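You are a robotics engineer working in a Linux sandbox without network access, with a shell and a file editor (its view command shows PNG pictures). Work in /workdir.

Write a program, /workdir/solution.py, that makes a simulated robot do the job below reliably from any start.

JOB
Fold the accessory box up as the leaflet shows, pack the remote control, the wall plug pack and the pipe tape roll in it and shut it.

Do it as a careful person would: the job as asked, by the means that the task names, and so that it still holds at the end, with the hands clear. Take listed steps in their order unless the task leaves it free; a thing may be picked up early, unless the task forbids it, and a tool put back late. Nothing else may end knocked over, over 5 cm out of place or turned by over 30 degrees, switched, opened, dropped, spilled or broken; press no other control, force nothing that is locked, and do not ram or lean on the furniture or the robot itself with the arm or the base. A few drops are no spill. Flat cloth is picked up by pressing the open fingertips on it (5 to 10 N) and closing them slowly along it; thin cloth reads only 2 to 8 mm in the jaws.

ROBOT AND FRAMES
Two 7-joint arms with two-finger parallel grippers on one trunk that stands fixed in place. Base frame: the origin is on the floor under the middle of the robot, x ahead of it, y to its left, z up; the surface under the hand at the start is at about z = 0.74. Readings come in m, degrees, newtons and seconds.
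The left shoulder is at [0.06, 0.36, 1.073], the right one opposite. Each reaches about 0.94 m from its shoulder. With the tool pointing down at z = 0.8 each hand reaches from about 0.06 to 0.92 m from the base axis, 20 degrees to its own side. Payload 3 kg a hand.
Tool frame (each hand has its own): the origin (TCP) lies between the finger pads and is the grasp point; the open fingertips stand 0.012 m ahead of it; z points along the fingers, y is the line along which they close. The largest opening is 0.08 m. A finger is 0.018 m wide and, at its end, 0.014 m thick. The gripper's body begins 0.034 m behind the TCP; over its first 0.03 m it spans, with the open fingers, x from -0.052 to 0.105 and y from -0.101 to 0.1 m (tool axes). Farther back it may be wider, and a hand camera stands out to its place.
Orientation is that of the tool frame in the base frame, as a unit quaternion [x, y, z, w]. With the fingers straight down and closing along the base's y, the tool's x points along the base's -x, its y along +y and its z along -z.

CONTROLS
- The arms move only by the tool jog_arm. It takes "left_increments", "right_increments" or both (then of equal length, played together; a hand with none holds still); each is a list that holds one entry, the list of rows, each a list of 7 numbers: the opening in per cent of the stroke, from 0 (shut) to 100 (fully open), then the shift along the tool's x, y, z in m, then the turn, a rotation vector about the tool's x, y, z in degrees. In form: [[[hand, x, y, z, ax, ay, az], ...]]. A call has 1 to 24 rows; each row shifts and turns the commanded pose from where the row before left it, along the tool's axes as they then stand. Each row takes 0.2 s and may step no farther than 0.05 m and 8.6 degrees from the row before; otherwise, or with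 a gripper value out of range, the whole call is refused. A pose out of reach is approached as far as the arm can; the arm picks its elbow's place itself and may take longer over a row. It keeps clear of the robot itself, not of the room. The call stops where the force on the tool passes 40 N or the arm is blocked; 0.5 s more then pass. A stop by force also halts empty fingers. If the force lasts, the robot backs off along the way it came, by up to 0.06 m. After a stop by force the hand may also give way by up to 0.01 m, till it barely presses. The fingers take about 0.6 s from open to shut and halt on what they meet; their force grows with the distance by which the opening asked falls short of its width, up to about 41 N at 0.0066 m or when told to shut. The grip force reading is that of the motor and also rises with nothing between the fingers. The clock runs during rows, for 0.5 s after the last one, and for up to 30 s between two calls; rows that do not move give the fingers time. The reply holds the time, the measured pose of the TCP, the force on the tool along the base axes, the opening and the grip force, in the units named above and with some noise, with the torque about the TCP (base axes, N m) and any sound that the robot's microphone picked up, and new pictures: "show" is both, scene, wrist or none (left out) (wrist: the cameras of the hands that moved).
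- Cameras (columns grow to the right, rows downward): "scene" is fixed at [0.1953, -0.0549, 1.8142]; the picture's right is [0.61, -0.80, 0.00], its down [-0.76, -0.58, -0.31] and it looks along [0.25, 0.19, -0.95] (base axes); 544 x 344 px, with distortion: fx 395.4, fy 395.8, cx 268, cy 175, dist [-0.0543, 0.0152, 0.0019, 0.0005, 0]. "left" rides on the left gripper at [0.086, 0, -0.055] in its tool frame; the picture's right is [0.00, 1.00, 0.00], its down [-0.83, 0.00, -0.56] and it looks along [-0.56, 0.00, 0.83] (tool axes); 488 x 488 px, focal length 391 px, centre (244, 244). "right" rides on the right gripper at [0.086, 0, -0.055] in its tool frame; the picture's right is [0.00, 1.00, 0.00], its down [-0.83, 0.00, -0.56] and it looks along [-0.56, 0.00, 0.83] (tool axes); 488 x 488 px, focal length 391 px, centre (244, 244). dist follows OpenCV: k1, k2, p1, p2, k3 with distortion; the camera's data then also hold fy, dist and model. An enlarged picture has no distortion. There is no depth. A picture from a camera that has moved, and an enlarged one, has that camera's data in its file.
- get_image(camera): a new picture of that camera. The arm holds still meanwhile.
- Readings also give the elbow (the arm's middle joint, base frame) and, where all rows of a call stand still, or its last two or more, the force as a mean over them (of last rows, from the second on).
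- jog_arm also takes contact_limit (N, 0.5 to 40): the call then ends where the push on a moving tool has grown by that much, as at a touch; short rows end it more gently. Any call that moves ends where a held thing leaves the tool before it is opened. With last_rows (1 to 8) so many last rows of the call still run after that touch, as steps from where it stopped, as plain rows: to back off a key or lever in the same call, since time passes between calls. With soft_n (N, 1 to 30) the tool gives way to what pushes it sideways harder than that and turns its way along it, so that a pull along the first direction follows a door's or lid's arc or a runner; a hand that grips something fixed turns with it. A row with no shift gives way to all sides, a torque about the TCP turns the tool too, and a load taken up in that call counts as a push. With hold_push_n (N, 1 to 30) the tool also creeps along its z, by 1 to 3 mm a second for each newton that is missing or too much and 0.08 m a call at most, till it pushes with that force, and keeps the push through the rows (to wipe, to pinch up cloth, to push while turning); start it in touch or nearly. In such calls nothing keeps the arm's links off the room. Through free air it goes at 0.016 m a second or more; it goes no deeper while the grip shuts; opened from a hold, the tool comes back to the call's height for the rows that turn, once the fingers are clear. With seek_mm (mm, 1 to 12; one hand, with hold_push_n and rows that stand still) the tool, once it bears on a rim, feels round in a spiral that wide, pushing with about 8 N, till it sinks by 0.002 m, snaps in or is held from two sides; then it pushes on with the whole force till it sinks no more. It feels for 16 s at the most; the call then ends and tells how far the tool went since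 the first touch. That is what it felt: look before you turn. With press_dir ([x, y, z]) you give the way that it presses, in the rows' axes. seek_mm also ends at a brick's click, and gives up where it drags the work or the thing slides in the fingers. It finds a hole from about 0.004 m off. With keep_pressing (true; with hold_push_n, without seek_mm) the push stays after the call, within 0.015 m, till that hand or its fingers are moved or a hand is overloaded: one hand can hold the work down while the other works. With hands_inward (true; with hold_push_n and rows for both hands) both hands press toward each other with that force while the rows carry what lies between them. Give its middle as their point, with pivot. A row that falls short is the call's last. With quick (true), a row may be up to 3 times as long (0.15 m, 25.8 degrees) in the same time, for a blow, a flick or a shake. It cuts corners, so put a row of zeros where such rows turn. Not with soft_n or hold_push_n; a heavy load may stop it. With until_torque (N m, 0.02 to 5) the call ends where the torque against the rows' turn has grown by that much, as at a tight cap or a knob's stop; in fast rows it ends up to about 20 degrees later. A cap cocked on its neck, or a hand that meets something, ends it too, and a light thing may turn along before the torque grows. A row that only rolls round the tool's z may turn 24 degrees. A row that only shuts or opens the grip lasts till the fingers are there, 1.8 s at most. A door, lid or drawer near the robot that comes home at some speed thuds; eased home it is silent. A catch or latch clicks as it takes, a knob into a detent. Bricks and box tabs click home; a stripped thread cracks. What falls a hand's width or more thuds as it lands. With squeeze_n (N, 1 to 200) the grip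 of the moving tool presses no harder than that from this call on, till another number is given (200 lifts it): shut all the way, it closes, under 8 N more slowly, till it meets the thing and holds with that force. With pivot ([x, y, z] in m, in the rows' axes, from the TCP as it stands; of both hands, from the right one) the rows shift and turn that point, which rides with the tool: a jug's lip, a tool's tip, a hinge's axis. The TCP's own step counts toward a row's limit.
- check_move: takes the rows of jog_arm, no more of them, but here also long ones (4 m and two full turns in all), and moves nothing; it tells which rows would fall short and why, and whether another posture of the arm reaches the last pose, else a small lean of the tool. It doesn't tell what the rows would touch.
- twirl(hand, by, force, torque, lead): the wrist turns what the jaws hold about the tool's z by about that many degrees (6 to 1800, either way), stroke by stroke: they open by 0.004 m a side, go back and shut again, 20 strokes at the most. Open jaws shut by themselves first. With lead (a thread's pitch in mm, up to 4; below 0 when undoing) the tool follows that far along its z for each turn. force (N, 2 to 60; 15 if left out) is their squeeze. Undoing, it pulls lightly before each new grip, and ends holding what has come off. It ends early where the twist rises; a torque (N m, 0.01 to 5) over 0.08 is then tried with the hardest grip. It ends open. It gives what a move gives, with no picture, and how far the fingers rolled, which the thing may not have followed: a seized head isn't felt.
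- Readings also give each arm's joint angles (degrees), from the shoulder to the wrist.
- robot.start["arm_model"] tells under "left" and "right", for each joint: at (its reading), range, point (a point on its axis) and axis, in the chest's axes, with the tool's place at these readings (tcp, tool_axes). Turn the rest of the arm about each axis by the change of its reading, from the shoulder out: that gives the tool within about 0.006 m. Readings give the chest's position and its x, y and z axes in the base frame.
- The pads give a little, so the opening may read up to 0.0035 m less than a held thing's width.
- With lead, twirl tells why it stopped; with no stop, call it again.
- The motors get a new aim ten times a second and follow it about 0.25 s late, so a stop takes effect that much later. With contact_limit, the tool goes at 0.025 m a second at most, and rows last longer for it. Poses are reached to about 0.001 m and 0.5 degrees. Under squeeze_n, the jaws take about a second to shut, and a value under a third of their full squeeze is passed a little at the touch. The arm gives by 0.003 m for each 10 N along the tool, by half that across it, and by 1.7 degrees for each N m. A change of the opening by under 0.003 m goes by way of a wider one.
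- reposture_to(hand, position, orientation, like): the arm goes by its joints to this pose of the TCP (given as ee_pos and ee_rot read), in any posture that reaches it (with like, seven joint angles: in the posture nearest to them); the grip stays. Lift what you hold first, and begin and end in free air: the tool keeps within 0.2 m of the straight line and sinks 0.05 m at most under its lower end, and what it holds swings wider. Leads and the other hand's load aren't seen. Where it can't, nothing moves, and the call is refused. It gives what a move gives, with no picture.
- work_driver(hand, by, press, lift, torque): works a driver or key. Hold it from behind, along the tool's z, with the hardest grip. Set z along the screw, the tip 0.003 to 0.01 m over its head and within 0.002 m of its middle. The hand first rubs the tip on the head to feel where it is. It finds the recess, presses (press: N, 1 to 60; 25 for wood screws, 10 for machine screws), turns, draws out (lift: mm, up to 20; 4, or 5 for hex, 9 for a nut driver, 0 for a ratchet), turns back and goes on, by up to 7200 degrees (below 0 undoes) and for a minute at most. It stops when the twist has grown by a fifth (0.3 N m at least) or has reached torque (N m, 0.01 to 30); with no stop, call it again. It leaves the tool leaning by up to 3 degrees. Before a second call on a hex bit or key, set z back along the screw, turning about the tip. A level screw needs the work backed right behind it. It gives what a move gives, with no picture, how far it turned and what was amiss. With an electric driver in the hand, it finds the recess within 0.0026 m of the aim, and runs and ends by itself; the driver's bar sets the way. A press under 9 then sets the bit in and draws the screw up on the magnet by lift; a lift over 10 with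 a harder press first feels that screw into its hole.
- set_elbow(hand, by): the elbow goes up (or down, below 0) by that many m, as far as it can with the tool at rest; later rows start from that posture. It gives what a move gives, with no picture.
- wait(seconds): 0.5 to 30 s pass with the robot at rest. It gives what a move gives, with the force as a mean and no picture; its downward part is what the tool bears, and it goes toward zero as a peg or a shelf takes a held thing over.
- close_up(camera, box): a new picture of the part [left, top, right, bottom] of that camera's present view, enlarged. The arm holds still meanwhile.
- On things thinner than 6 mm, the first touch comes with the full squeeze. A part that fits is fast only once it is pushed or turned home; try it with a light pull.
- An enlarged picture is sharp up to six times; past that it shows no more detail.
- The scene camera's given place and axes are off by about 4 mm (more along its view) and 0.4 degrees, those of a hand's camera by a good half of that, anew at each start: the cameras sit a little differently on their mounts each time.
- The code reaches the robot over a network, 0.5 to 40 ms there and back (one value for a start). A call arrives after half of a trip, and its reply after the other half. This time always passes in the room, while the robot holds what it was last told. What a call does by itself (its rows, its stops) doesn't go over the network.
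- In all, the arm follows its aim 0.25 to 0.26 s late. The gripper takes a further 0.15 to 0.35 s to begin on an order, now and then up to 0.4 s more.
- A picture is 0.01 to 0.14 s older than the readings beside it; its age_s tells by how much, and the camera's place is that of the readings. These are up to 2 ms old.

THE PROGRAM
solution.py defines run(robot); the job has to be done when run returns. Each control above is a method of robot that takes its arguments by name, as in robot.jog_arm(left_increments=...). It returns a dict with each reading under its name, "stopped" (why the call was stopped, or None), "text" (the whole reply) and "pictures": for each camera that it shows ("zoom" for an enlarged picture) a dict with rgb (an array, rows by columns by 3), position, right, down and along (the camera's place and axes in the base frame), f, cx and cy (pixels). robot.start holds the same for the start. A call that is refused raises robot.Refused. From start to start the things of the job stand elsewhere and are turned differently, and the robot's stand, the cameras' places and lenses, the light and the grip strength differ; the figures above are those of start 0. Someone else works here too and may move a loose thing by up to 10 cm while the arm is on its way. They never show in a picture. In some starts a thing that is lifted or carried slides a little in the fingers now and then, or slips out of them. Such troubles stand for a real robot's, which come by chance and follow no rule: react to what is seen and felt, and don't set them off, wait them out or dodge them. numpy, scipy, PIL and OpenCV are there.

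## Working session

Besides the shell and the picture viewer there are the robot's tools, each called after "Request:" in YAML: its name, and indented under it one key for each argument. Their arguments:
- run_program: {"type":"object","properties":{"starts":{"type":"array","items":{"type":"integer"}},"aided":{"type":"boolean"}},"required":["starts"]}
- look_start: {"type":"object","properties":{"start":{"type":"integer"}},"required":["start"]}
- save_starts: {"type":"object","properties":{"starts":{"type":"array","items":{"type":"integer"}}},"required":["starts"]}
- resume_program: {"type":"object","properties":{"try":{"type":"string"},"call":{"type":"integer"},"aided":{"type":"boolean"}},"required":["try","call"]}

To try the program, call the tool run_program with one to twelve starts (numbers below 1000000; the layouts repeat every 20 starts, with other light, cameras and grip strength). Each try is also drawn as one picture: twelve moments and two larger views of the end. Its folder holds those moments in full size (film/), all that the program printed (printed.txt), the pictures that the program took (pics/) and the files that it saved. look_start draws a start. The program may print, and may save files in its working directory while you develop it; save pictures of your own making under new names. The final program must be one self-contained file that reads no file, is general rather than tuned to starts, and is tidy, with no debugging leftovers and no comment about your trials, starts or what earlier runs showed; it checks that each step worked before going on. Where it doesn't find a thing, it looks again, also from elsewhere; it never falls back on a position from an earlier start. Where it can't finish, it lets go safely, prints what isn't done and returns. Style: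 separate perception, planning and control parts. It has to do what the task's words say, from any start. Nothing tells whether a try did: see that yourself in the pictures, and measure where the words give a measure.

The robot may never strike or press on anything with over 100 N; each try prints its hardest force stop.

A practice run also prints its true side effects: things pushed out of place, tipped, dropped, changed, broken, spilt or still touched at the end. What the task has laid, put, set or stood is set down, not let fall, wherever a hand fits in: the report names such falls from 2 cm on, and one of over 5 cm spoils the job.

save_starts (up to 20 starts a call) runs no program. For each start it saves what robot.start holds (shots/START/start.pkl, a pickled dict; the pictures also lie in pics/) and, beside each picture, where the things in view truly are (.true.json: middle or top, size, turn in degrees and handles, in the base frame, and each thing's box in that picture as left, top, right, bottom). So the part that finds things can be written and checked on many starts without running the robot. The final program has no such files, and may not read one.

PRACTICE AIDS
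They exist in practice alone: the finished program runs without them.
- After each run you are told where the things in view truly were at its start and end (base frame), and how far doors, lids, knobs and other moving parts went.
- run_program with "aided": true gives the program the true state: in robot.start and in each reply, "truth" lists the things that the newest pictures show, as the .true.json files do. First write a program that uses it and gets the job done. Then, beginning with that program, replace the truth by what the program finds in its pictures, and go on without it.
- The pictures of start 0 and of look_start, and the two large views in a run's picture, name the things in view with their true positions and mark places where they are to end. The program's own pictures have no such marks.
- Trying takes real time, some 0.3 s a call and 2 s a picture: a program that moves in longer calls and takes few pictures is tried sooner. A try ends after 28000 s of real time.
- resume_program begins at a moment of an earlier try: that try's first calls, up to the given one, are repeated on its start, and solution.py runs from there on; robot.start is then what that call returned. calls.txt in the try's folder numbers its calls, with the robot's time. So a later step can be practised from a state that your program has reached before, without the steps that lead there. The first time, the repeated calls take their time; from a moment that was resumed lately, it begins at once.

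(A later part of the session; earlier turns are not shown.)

```bash
cd /workdir/dev; ls -la . src src_039; cat mk.sh; cat t.py; wc -l src/* src_039/*
```

```text
.:
total 164
drwxr-xr-x 4 agent agent  4096 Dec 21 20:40 .
drwxr-xr-x 7 agent agent  4096 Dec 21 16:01 ..
-rw-r--r-- 1 agent agent  2474 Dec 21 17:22 arms.py
-rw-r--r-- 1 agent agent  1247 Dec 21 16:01 e1.py
-rw-r--r-- 1 agent agent  1438 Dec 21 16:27 e10.py
-rw-r--r-- 1 agent agent  1561 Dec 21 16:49 e11.py
-rw-r--r-- 1 agent agent  1220 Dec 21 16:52 e12.py
-rw-r--r-- 1 agent agent  1785 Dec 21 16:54 e13.py
-rw-r--r-- 1 agent agent  1136 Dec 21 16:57 e14.py
-rw-r--r-- 1 agent agent  2667 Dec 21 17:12 e15.py
-rw-r--r-- 1 agent agent   929 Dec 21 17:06 e16.py
-rw-r--r-- 1 agent agent  1270 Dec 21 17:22 e17.py
-rw-r--r-- 1 agent agent  1292 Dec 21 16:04 e2.py
-rw-r--r-- 1 agent agent  1656 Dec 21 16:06 e3.py
-rw-r--r-- 1 agent agent  1364 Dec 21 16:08 e4.py
-rw-r--r-- 1 agent agent  1475 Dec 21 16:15 e5.py
-rw-r--r-- 1 agent agent   322 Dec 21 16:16 e6.py
-rw-r--r-- 1 agent agent  1022 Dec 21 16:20 e7.py
-rw-r--r-- 1 agent agent  1338 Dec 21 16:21 e8.py
-rw-r--r-- 1 agent agent  1544 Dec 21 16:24 e9.py
-rw-r--r-- 1 agent agent 18237 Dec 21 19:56 fake.py
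-rw-r--r-- 1 agent agent  2218 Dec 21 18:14 kin.py
-rwxr-xr-x 1 agent agent   248 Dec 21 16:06 last.sh
-rw-r--r-- 1 agent agent   754 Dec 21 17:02 layouts.py
-rw-r--r-- 1 agent agent  4749 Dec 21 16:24 lib0.py
-rwxr-xr-x 1 agent agent   130 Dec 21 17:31 mk.sh
-rw-r--r-- 1 agent agent   778 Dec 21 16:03 mont.py
-rw-r--r-- 1 agent agent  1552 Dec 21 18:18 opt.py
-rw-r--r-- 1 agent agent  2579 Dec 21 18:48 post.py
-rw-r--r-- 1 agent agent   535 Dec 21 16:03 rect.py
drwxr-xr-x 2 agent agent  4096 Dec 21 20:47 src
drwxr-xr-x 2 agent agent  4096 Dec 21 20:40 src_039
-rw-r--r-- 1 agent agent   745 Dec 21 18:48 t.py
-rw-r--r-- 1 agent agent   896 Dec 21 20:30 x.py

src:
total 76
drwxr-xr-x 2 agent agent  4096 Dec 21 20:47 .
drwxr-xr-x 4 agent agent  4096 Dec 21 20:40 ..
-rw-r--r-- 1 agent agent  5220 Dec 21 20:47 10_geometry.py
-rw-r--r-- 1 agent agent  2318 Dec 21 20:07 20_truth.py
-rw-r--r-- 1 agent agent 12480 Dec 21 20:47 30_plan.py
-rw-r--r-- 1 agent agent  8131 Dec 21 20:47 40_control.py
-rw-r--r-- 1 agent agent 30930 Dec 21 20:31 50_fold.py

src_039:
total 56
drwxr-xr-x 2 agent agent  4096 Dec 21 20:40 .
drwxr-xr-x 4 agent agent  4096 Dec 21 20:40 ..
-rw-r--r-- 1 agent agent  2810 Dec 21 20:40 10_geometry.py
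-rw-r--r-- 1 agent agent  2318 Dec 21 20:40 20_truth.py
-rw-r--r-- 1 agent agent  8151 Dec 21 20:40 40_control.py
-rw-r--r-- 1 agent agent 30930 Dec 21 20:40 50_fold.py
#!/bin/bash
cd /workdir; cat dev/src/10_geometry.py dev/src/20_truth.py dev/src/40_control.py dev/src/50_fold.py $1 > solution.py
import sys,time,traceback,os; sys.path.insert(0,'/workdir/dev')
from fake import *
def load(extra=''):
    g={'__name__':'sol'}; exec(compile(''.join(open('/workdir/dev/src/'+f).read() for f in ('10_geometry.py','20_truth.py','40_control.py','50_fold.py'))+extra,'sol','exec'),g); return g
def go(r,fn):
    t=time.time()
    try: fn(r)
    except Exception as e: print('EXC',repr(e),[x.name for x in traceback.extract_tb(e.__traceback__)][-4:],traceback.extract_tb(e.__traceback__)[-1].lineno)
    pickle.dump((r.track,{h:np.radians(r.S[h+'_joint angles']) for h in H}),open('/tmp/track.pkl','wb'))
    r.report(); print('real',round(time.time()-t))
if __name__=='__main__':
    g=load(); r=Fake(int(sys.argv[1])); go(r,g['run']); r.film(n=16)
   135 src/10_geometry.py
    56 src/20_truth.py
   270 src/30_plan.py
   161 src/40_control.py
   591 src/50_fold.py
    92 src_039/10_geometry.py
    56 src_039/20_truth.py
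   162 src_039/40_control.py
   591 src_039/50_fold.py
  2114 total
```

```bash
cd /workdir/dev; cat src/10_geometry.py; cat src/30_plan.py
```

```text
"""Folds a roll-end mailer box from its blank, packs three accessories in it and shuts it.

Plans are written in the box frame, in millimetres and degrees: the origin lies on the table under the
middle of the box's base, u runs toward the lid, v to the left and w up. A slope is an angle from the u axis
toward the w axis. Poses in the robot's base frame are in metres.
"""
from collections import namedtuple

import cv2
import numpy as np
from scipy.optimize import least_squares
from scipy.spatial.transform import Rotation

# ======================================================================================================
# Geometry
# ======================================================================================================

LEFT, RIGHT = 1, -1
HAND = {LEFT: 'left', RIGHT: 'right'}
TIP_AHEAD = 0.012
FULL_OPENING = 80.0

Pose = namedtuple('Pose', 'position axes opening')      # of the TCP, in the base frame
Aim = namedtuple('Aim', 'tip axes opening', defaults=(None,))       # of the fingertips, in a Frame


class Failed(Exception):
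    """A step could not be done."""


def vec(*values):
    return np.array(values, float)


def turn(axis, degrees):
    return Rotation.from_euler(axis, degrees, degrees=True).as_matrix()


def sin(degrees):
    return np.sin(np.radians(degrees))


def cos(degrees):
    return np.cos(np.radians(degrees))


def wrap(degrees, period=360.0):
    return (degrees + period / 2) % period - period / 2


def heading(slope):
    return vec(cos(slope), 0, sin(slope))


def steps(first, last, step):
    """Evenly spaced values after first, up to and including last."""
    count = max(1, int(np.ceil(abs(last - first) / step)))
    return np.linspace(first, last, count + 1)[1:]


class Frame:
    """A level frame on the table."""

    def __init__(self, origin, yaw=0.0):
        self.origin = np.array(origin, float)
        self.yaw = float(yaw)
        self.axes = turn('z', yaw)

    def to_world(self, points):
        return self.origin + np.asarray(points, float) @ self.axes.T / 1000

    def to_local(self, points):
        return (np.asarray(points, float) - self.origin) @ self.axes * 1000

    def shifted(self, u=0.0, v=0.0, w=0.0, yaw=0.0):
        return Frame(self.to_world((u, v, w)), self.yaw + yaw)

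    def distance(self, other):
        return float(np.linalg.norm(self.to_local(other.origin)[:2]))

    def pose(self, aim):
        axes = self.axes @ aim.axes
        return Pose(self.to_world(aim.tip) - TIP_AHEAD * axes[:, 2], axes, aim.opening)


# ======================================================================================================
# The things of the job
# ======================================================================================================

HALF_DEPTH, HALF_WIDTH, WALL = 61.5, 103.3, 62.0
LID, TUCK = 120.5, 56.5
EAR_CREASE, WING_CREASE = 100.3, 92.5
CARD = 3.0
MID_CARD = CARD / 2

Panel = namedtuple('Panel', 'parent hinge axis outline')
Item = namedtuple('Item', 'width length height')

REMOTE, PLUGS, TAPE = 'remote control', 'wall plug pack', 'pipe tape roll'
ITEMS = {REMOTE: Item(44, 135, 18), PLUGS: Item(70, 45, 22), TAPE: Item(50, 50, 25)}


def blank_panels():
    """The panels as they lie in the flat blank, each after the one that it is creased to."""
    def oblong(u0, u1, v0, v1):
        return [(u0, v0), (u1, v0), (u1, v1), (u0, v1)]

    def panel(parent, hinge, axis, outline, scale=(1, 1)):
        outline = np.array(outline, float) * scale
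        return Panel(parent, vec(*hinge, MID_CARD), vec(*axis, 0), np.c_[outline, np.full(len(outline), MID_CARD)])
    panels = {
        'base': panel(None, (0, 0), (0, 1), oblong(-HALF_DEPTH, HALF_DEPTH, -HALF_WIDTH, HALF_WIDTH)),
        'front wall': panel('base', (-HALF_DEPTH, 0), (0, 1), oblong(-123.5, -HALF_DEPTH, -100.5, 100.5)),
        'back wall': panel('base', (HALF_DEPTH, 0), (0, -1), oblong(HALF_DEPTH, 124, -100.5, 100.5)),
        'lid': panel('back wall', (124, 0), (0, -1), oblong(124, 244.5, -WING_CREASE, WING_CREASE)),
        'tuck': panel('lid', (244.5, 0), (0, -1), [(244.5, -87), (283, -87), (296, -80), (301, -66),
                                                   (301, 66), (296, 80), (283, 87), (244.5, 87)])}
    ear = [(64.5, 100.5), (122, 100.5), (120, 132), (106, 157), (67, 157), (64.5, 154)]
    wing = [(128, 92.5), (140, 118), (158, 135), (178, 146), (219, 146), (238, 92.5)]
    for side, name in HAND.items():
        for part, parent, crease, outline, ahead in (
                ('front ear', 'front wall', EAR_CREASE, ear, -1),
                ('back ear', 'back wall', EAR_CREASE, ear, 1),
                ('wing', 'lid', WING_CREASE, wing, 1),
                ('outer wall', 'base', HALF_WIDTH, oblong(-62.5, 62.5, HALF_WIDTH, 166.5), 1),
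                ('wall top', f'{name} outer wall', 166.5, oblong(-58.5, 58.5, 166.5, 172.5), 1),
                ('inner wall', f'{name} wall top', 172.5, [(-58.5, 172.5), (58.5, 172.5), (56, 234), (-56, 234)], 1)):
            panels[f'{name} {part}'] = panel(parent, (0, side * crease), (side, 0), outline, (ahead, side))
    return panels


PANELS = blank_panels()
BLANK_CORNERS = np.vstack([panel.outline for panel in PANELS.values()])


# ======================================================================================================
# Planning
# ======================================================================================================

HOLD_AT, HOLD_INSIDE_WING = 70.0, 48.0      # how far from the middle a hand holds the front wall
LIFT_AT = 30.0
LID_UP, LID_WIDE = 85.0, 35.0               # slopes of the lid
OPEN_CREASE = vec(66.9, 0, 63.3)            # the lid's crease while the back wall leans out
SHUT_CREASE = vec(61.5, 0, 63.5)

# Joint angles near which each kind of work begins; the two arms are mirror images.
PINNING_POSTURE = (15, 20, 10, 120, 40, 60, 90)
HOLDING_POSTURE = (5, -10, 25, 160, 23, 28, -80)
NEAR_POSTURE = (22, -13, 8, 162, 4, 30, 26)
SIDEWAYS_POSTURE = (-31, 33, 39, 126, 24, 27, -115)
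RAISING_POSTURE = (-22, -8, 30, 160, 58, 38, -133)

Packing = namedtuple('Packing', 'bite spin lean tip')
PACKING = {REMOTE: Packing(9, 90, -8, (0, 0, 29)),
           PLUGS: Packing(11, 0, 0, (-20, -28, 24)),
           TAPE: Packing(10, 0, 0, (-20, 39, 28))}


def upright_posture(spin):
    return [20, 15, 10, 135, -5, 30, 40 - spin]


def attitude(side, spin=0.0, out=0.0, away=0.0, swing=0.0):
    """Tool axes of a hand that points down with its camera toward the robot, then is turned.

    spin rolls the camera toward the hand's own side, out leans the wrist to that side, away leans it away
    from the robot, and swing turns the leaning hand about the vertical in the same sense as spin.
    """
    return (turn('z', -side * swing) @ turn('y', away) @ turn('x', -side * out) @ turn('z', -side * spin)
            @ np.diag([-1.0, 1.0, -1.0]))


def moved(aim, u=0.0, v=0.0, w=0.0):
    return aim._replace(tip=np.asarray(aim.tip, float) + (u, v, w))


def lookout(side):
    """A hand high beside the box, its camera facing the box."""
    return Aim((10, side * 230, 320), attitude(side, spin=90), FULL_OPENING)


def overview(side, v=240.0):
    """A hand high over the near edge of the table, its camera facing ahead."""
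    return Aim((-90, side * v, 370), attitude(side, away=8), FULL_OPENING)


def work_place(blank):
    """Where the box is folded: ahead of the chest, and within the depth of table that the blank covers."""
    depths = blank.to_world(BLANK_CORNERS)[:, 0]
    ahead = max(np.clip(depths.max() - 0.215, 0.44, 0.46), depths.min() + 0.075)
    return Frame((ahead, 0, blank.origin[2]))


# -- front and back wall -------------------------------------------------------------------------------

def front_edge(angle):
    """The lower corner of the front wall's free edge."""
    return vec(-HALF_DEPTH - WALL * cos(angle) - sin(angle), 0, MID_CARD + WALL * sin(angle) - cos(angle))


def before_front_wall(side, angle):
    """A shut hand that pushes the front wall up."""
    if angle <= 75:
        return Aim((-HALF_DEPTH - WALL * cos(angle) - 10.5, side * LIFT_AT, WALL * sin(angle) - 14),
                   attitude(side, away=2))
    tip = (-HALF_DEPTH - 48 * cos(angle) - 10.5, side * (LIFT_AT + np.interp(angle, (95, 120), (0, 12))),
           MID_CARD + 48 * sin(angle) + np.interp(angle, (75, 110), (0, 4)))
    return Aim(tip, attitude(side, out=np.interp(angle, (75, 110), (0, 14)), away=np.interp(angle, (75, 120), (0, -8))))


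def holding(side, at, lean=0.0, crease=vec(-HALF_DEPTH, 0, MID_CARD)):
    """A hand that has the front wall in its jaws, the wall leaning away from the robot."""
    out = np.interp(at, (HOLD_INSIDE_WING, HOLD_AT), (2, 7))
    return Aim(crease + 28 * heading(90 - lean) + (0, side * at, 0), attitude(side, spin=90, out=out, away=lean))


def swung(side, at, angle, short=0.0, drawn=0.0):
    """The holding hand has swung the base up about the back wall's crease, which was drawn nearer."""
    crease = vec(HALF_DEPTH - drawn, 0, MID_CARD) + (2 * HALF_DEPTH - short) * heading(180 - angle)
    return holding(side, at, np.interp(angle, (90, 120, 130), (0, 30, 35)), crease)


def tipped_back(point, pitch):
    """Where a point of the box is when the box is tipped back about the back wall's crease."""
    pivot = vec(HALF_DEPTH, 0, MID_CARD)
    return pivot + turn('y', pitch) @ (point - pivot)


def tipping(side, at, pitch):
    return holding(side, at, pitch, tipped_back(vec(-HALF_DEPTH, 0, MID_CARD), pitch))


# -- ears and wings ------------------------------------------------------------------------------------

def peg(side, place, axes):
    """An open hand that has the tip of its inner finger at the place."""
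    return Aim(np.asarray(place, float) + side * 47 * axes[:, 1], axes, FULL_OPENING)


def at_front_ear(side, angle):
    off = 9 * abs(cos(angle)) + 7 * abs(sin(angle)) + MID_CARD
    return peg(side, (-HALF_DEPTH + 40 * sin(angle) - off * cos(angle),
                      side * (EAR_CREASE + 40 * cos(angle) + off * sin(angle)), 36), attitude(side))


def at_back_ear(side, angle, slope):
    """An open hand that folds an ear of the back wall, which stands at the slope."""
    def blend(*values):
        return np.interp(angle, (-20, 10, 45, 75, 105, 135), values)
    axes = attitude(side, spin=blend(97, 78, 50, 22, 0, -3), out=blend(31, 28, 24, 19, 5, 0),
                    away=blend(0, -5, -11, -10, -10, -5))
    radius, off = blend(42, 40, 41, 44, 44, 41), blend(14, 15, 15, 13, 12, 11)
    place = (vec(HALF_DEPTH, side * (EAR_CREASE + radius * cos(angle) + off * sin(angle)), 0)
             + blend(35, 32, 31, 32, 32, 35) * heading(slope)
             + (radius * sin(angle) - off * cos(angle)) * heading(slope + 90))
    return peg(side, place, axes)


def wing_pitch(angle):
    """How far the box is tipped back while a wing is folded, so that the hand need not lean."""
    return np.interp(angle, (45, 105, 135), (0, 10, 12))


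def at_wing(side, angle):
    """An open hand that folds a wing, touching it low so that the lid itself hardly bends."""
    def blend(*values):
        return np.interp(angle, (-20, 10, 45, 75, 105, 135, 165, 180), values)
    axes = attitude(side, spin=blend(97, 70, 45, 24, 2, -4, -6, -6), out=blend(33, 28, 24, 20, 11, 2, 0, 0),
                    away=blend(2, 0, -2, -6, -9, -8, -8, -6))
    slope = LID_UP - wing_pitch(angle) + blend(0, 3, 3, 0, -3, -9, -15, -21)
    radius, off = 42, blend(24, 22, 17, 17, 16, 15, 12, 12)
    place = (tipped_back(OPEN_CREASE, wing_pitch(angle)) + 57 * heading(slope)
             + (radius * sin(angle) - off * cos(angle)) * heading(slope + 90)
             + (0, side * (WING_CREASE + radius * cos(angle) + off * sin(angle)), 0))
    return peg(side, place, axes)


# -- side walls ----------------------------------------------------------------------------------------

def beside_box(side, u, v, w):
    return Aim((u, side * v, w), attitude(side, spin=90, out=28), 0)


def under_side_flap(side, angle, reach=132.5):
    """A shut hand that bears the side flap's edge without sliding along it."""
    def blend(*values):
        return np.interp(angle, (45, 60, 72, 85), values)
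    tip = (blend(-47, -40, -20, 0), side * (HALF_WIDTH + reach * cos(angle) + blend(2, -2, 9, 22.5)),
           MID_CARD + reach * sin(angle) - blend(13.5, 23, 33, 34))
    return Aim(tip, attitude(side, spin=blend(90, 90, 48, 0), out=blend(28, 28, 22, 15)), 0)


def behind_wing(side, slope, v=126.0):
    """A shut hand that pushes back wall and lid forward by a wing that is still flat."""
    return beside_box(side, HALF_DEPTH + 138 * cos(slope) + 28, v, 138 * sin(slope))


def straddling(side, v, w, opening, lean):
    """A hand astride a side wall, the lower edge of its inner pad at v and w."""
    axes = attitude(side, out=lean)
    return Aim(vec(0, side * v, w) + side * opening / 2 * axes[:, 1], axes, opening)


# -- lid -----------------------------------------------------------------------------------------------

def on_tuck(side, lid, tuck, reach=24.0):
    """A hand that has the tuck flap between its jaws; lid and tuck are their slopes."""
    tip = OPEN_CREASE + LID * heading(lid) + reach * heading(tuck) + (0, side * 45, 0)
    return Aim(tip, attitude(side, spin=90, out=15, away=90 - tuck))


def hooking(side, edge, opening):
    """An open hand, its jaws along u, that has the lower edge of its far pad at the given place."""
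    return Aim(edge + (-opening / 2, side * 35, 0), attitude(side, spin=90, out=15), opening)


def behind_tuck(side, slope, opening=50.0):
    """The far finger leads the lid to the slope by the outside of the tuck flap."""
    tuck = slope + np.interp(slope, (40, 88), (56, 64))
    crease = OPEN_CREASE - (np.interp(slope, (40, 65), (0, 4)), 0, 0)
    lever = np.interp(slope, (88, 115), (24, 28))
    rolled = 14 * max(0.0, sin(tuck - 180))
    return hooking(side, crease + LID * heading(slope) + lever * heading(tuck) + (3 + rolled) * heading(tuck - 90), opening)


def claw(side, gape, lean=40.0):
    """An open hand with one finger on the lid, which gapes by that angle, and one behind the back wall."""
    slope = 180 - gape
    behind = np.interp(gape, (24, 34, 45), (2, 1.5, 11))
    reach = min(80.0, (FULL_OPENING * cos(lean) - behind) / cos(min(gape, 60)))
    near = SHUT_CREASE + reach * heading(slope) + (MID_CARD + 14 * max(0.0, sin(gape - lean))) * heading(slope - 90)
    return Aim(near + FULL_OPENING / 2 * heading(-lean) + (0, side * 35, 0),
               attitude(side, spin=90, out=10, away=lean), FULL_OPENING)


def before_tuck(side, gape, bend, off=0.0):
    """A shut hand that bends the tuck flap from outside while the claw backs the box."""
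    slope = 180 - gape + bend
    axes = attitude(side, out=15, away=-13)
    touch = (SHUT_CREASE + (6, side * 15, 0) + LID * heading(180 - gape) + 34 * heading(slope)
             + (MID_CARD + off) * heading(slope - 90))
    return Aim(touch + 9 * axes[:, 0] - side * 14 * axes[:, 1], axes, 0)


# -- accessories ---------------------------------------------------------------------------------------

Grasp = namedtuple('Grasp', 'side spin lean width')


def grasp_axes(grasp):
    """Leaning about the line along which the jaws close keeps their pads upright."""
    return attitude(grasp.side, grasp.spin) @ turn('y', grasp.lean)


def footprint(name, spot):
    """Points round an accessory that lies at the spot."""
    item = ITEMS[name]
    return spot.to_world([(u * item.width / 2, v * item.length / 2, 0) for u in (-1, 0, 1) for v in (-1, 0, 1)])


def in_the_way(name, spot, blank, place):
    """Whether an accessory lies where the side flaps or the hands will pass."""
    points = footprint(name, spot)
    for share in np.linspace(0, 1, 12):
        frame = Frame(blank.origin + share * (place.origin - blank.origin), (1 - share) * blank.yaw)
        u, v, _ = frame.to_local(points).T
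        if np.any((u > -100) & (u < 95) & (abs(v) < 252)):
            return True
    u, v, _ = place.to_local(points).T
    return bool(np.any((u > -110) & (u < 130) & (abs(v) < 275) | (u < 300) & (abs(v) < 175)))


def parking_spot(spot, others, place):
    """The nearest free spot far out on the accessory's own side of the table."""
    side = LEFT if spot.origin[1] > 0 else RIGHT
    spots = [Frame(place.to_world((u, side * v, 0)), spot.yaw) for u in range(30, 220, 20) for v in (400, 440, 480)]
    return min(spots, key=lambda free: free.distance(spot)
               + sum(10 * max(0.0, 150 - free.distance(other)) for other in others))


def grasps(name, spot, for_packing):
    """The grasps that suit an accessory, the preferred ones first."""
    item, side = ITEMS[name], LEFT if spot.origin[1] > 0 else RIGHT

    def spin(yaw, middle):
        return middle + wrap(side * (90 - yaw) - middle, 180)
    if name == TAPE:
        ways = [(0, item.width)]
    else:
        ways = [(spin(spot.yaw, 0.85 * PACKING[name].spin), item.width)]
    if name == PLUGS and not for_packing:
        ways.insert(0, (spin(spot.yaw + 90, 0), item.length))
    return [Grasp(side, way, lean, width) for lean in ((0,) if for_packing else (0, -15, 15, -30, 30))
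            for way, width in ways]


def crowding(grasp, spot, shoulder, far_limit):
    """By how many mm a grasp brings the wrist too near its shoulder or the hand beyond the free table."""
    axes = grasp_axes(grasp)
    wrist = spot.origin - 0.22 * axes[:, 2]
    cramped = 0.325 - np.linalg.norm((wrist - shoulder)[:2])
    body = spot.origin[0] - 0.046 * axes[0, 2] + 0.1 * abs(axes[0, 1]) + 0.02 * abs(axes[0, 0])
    return 1000 * max(0.0, cramped, body - far_limit - 0.02)
```

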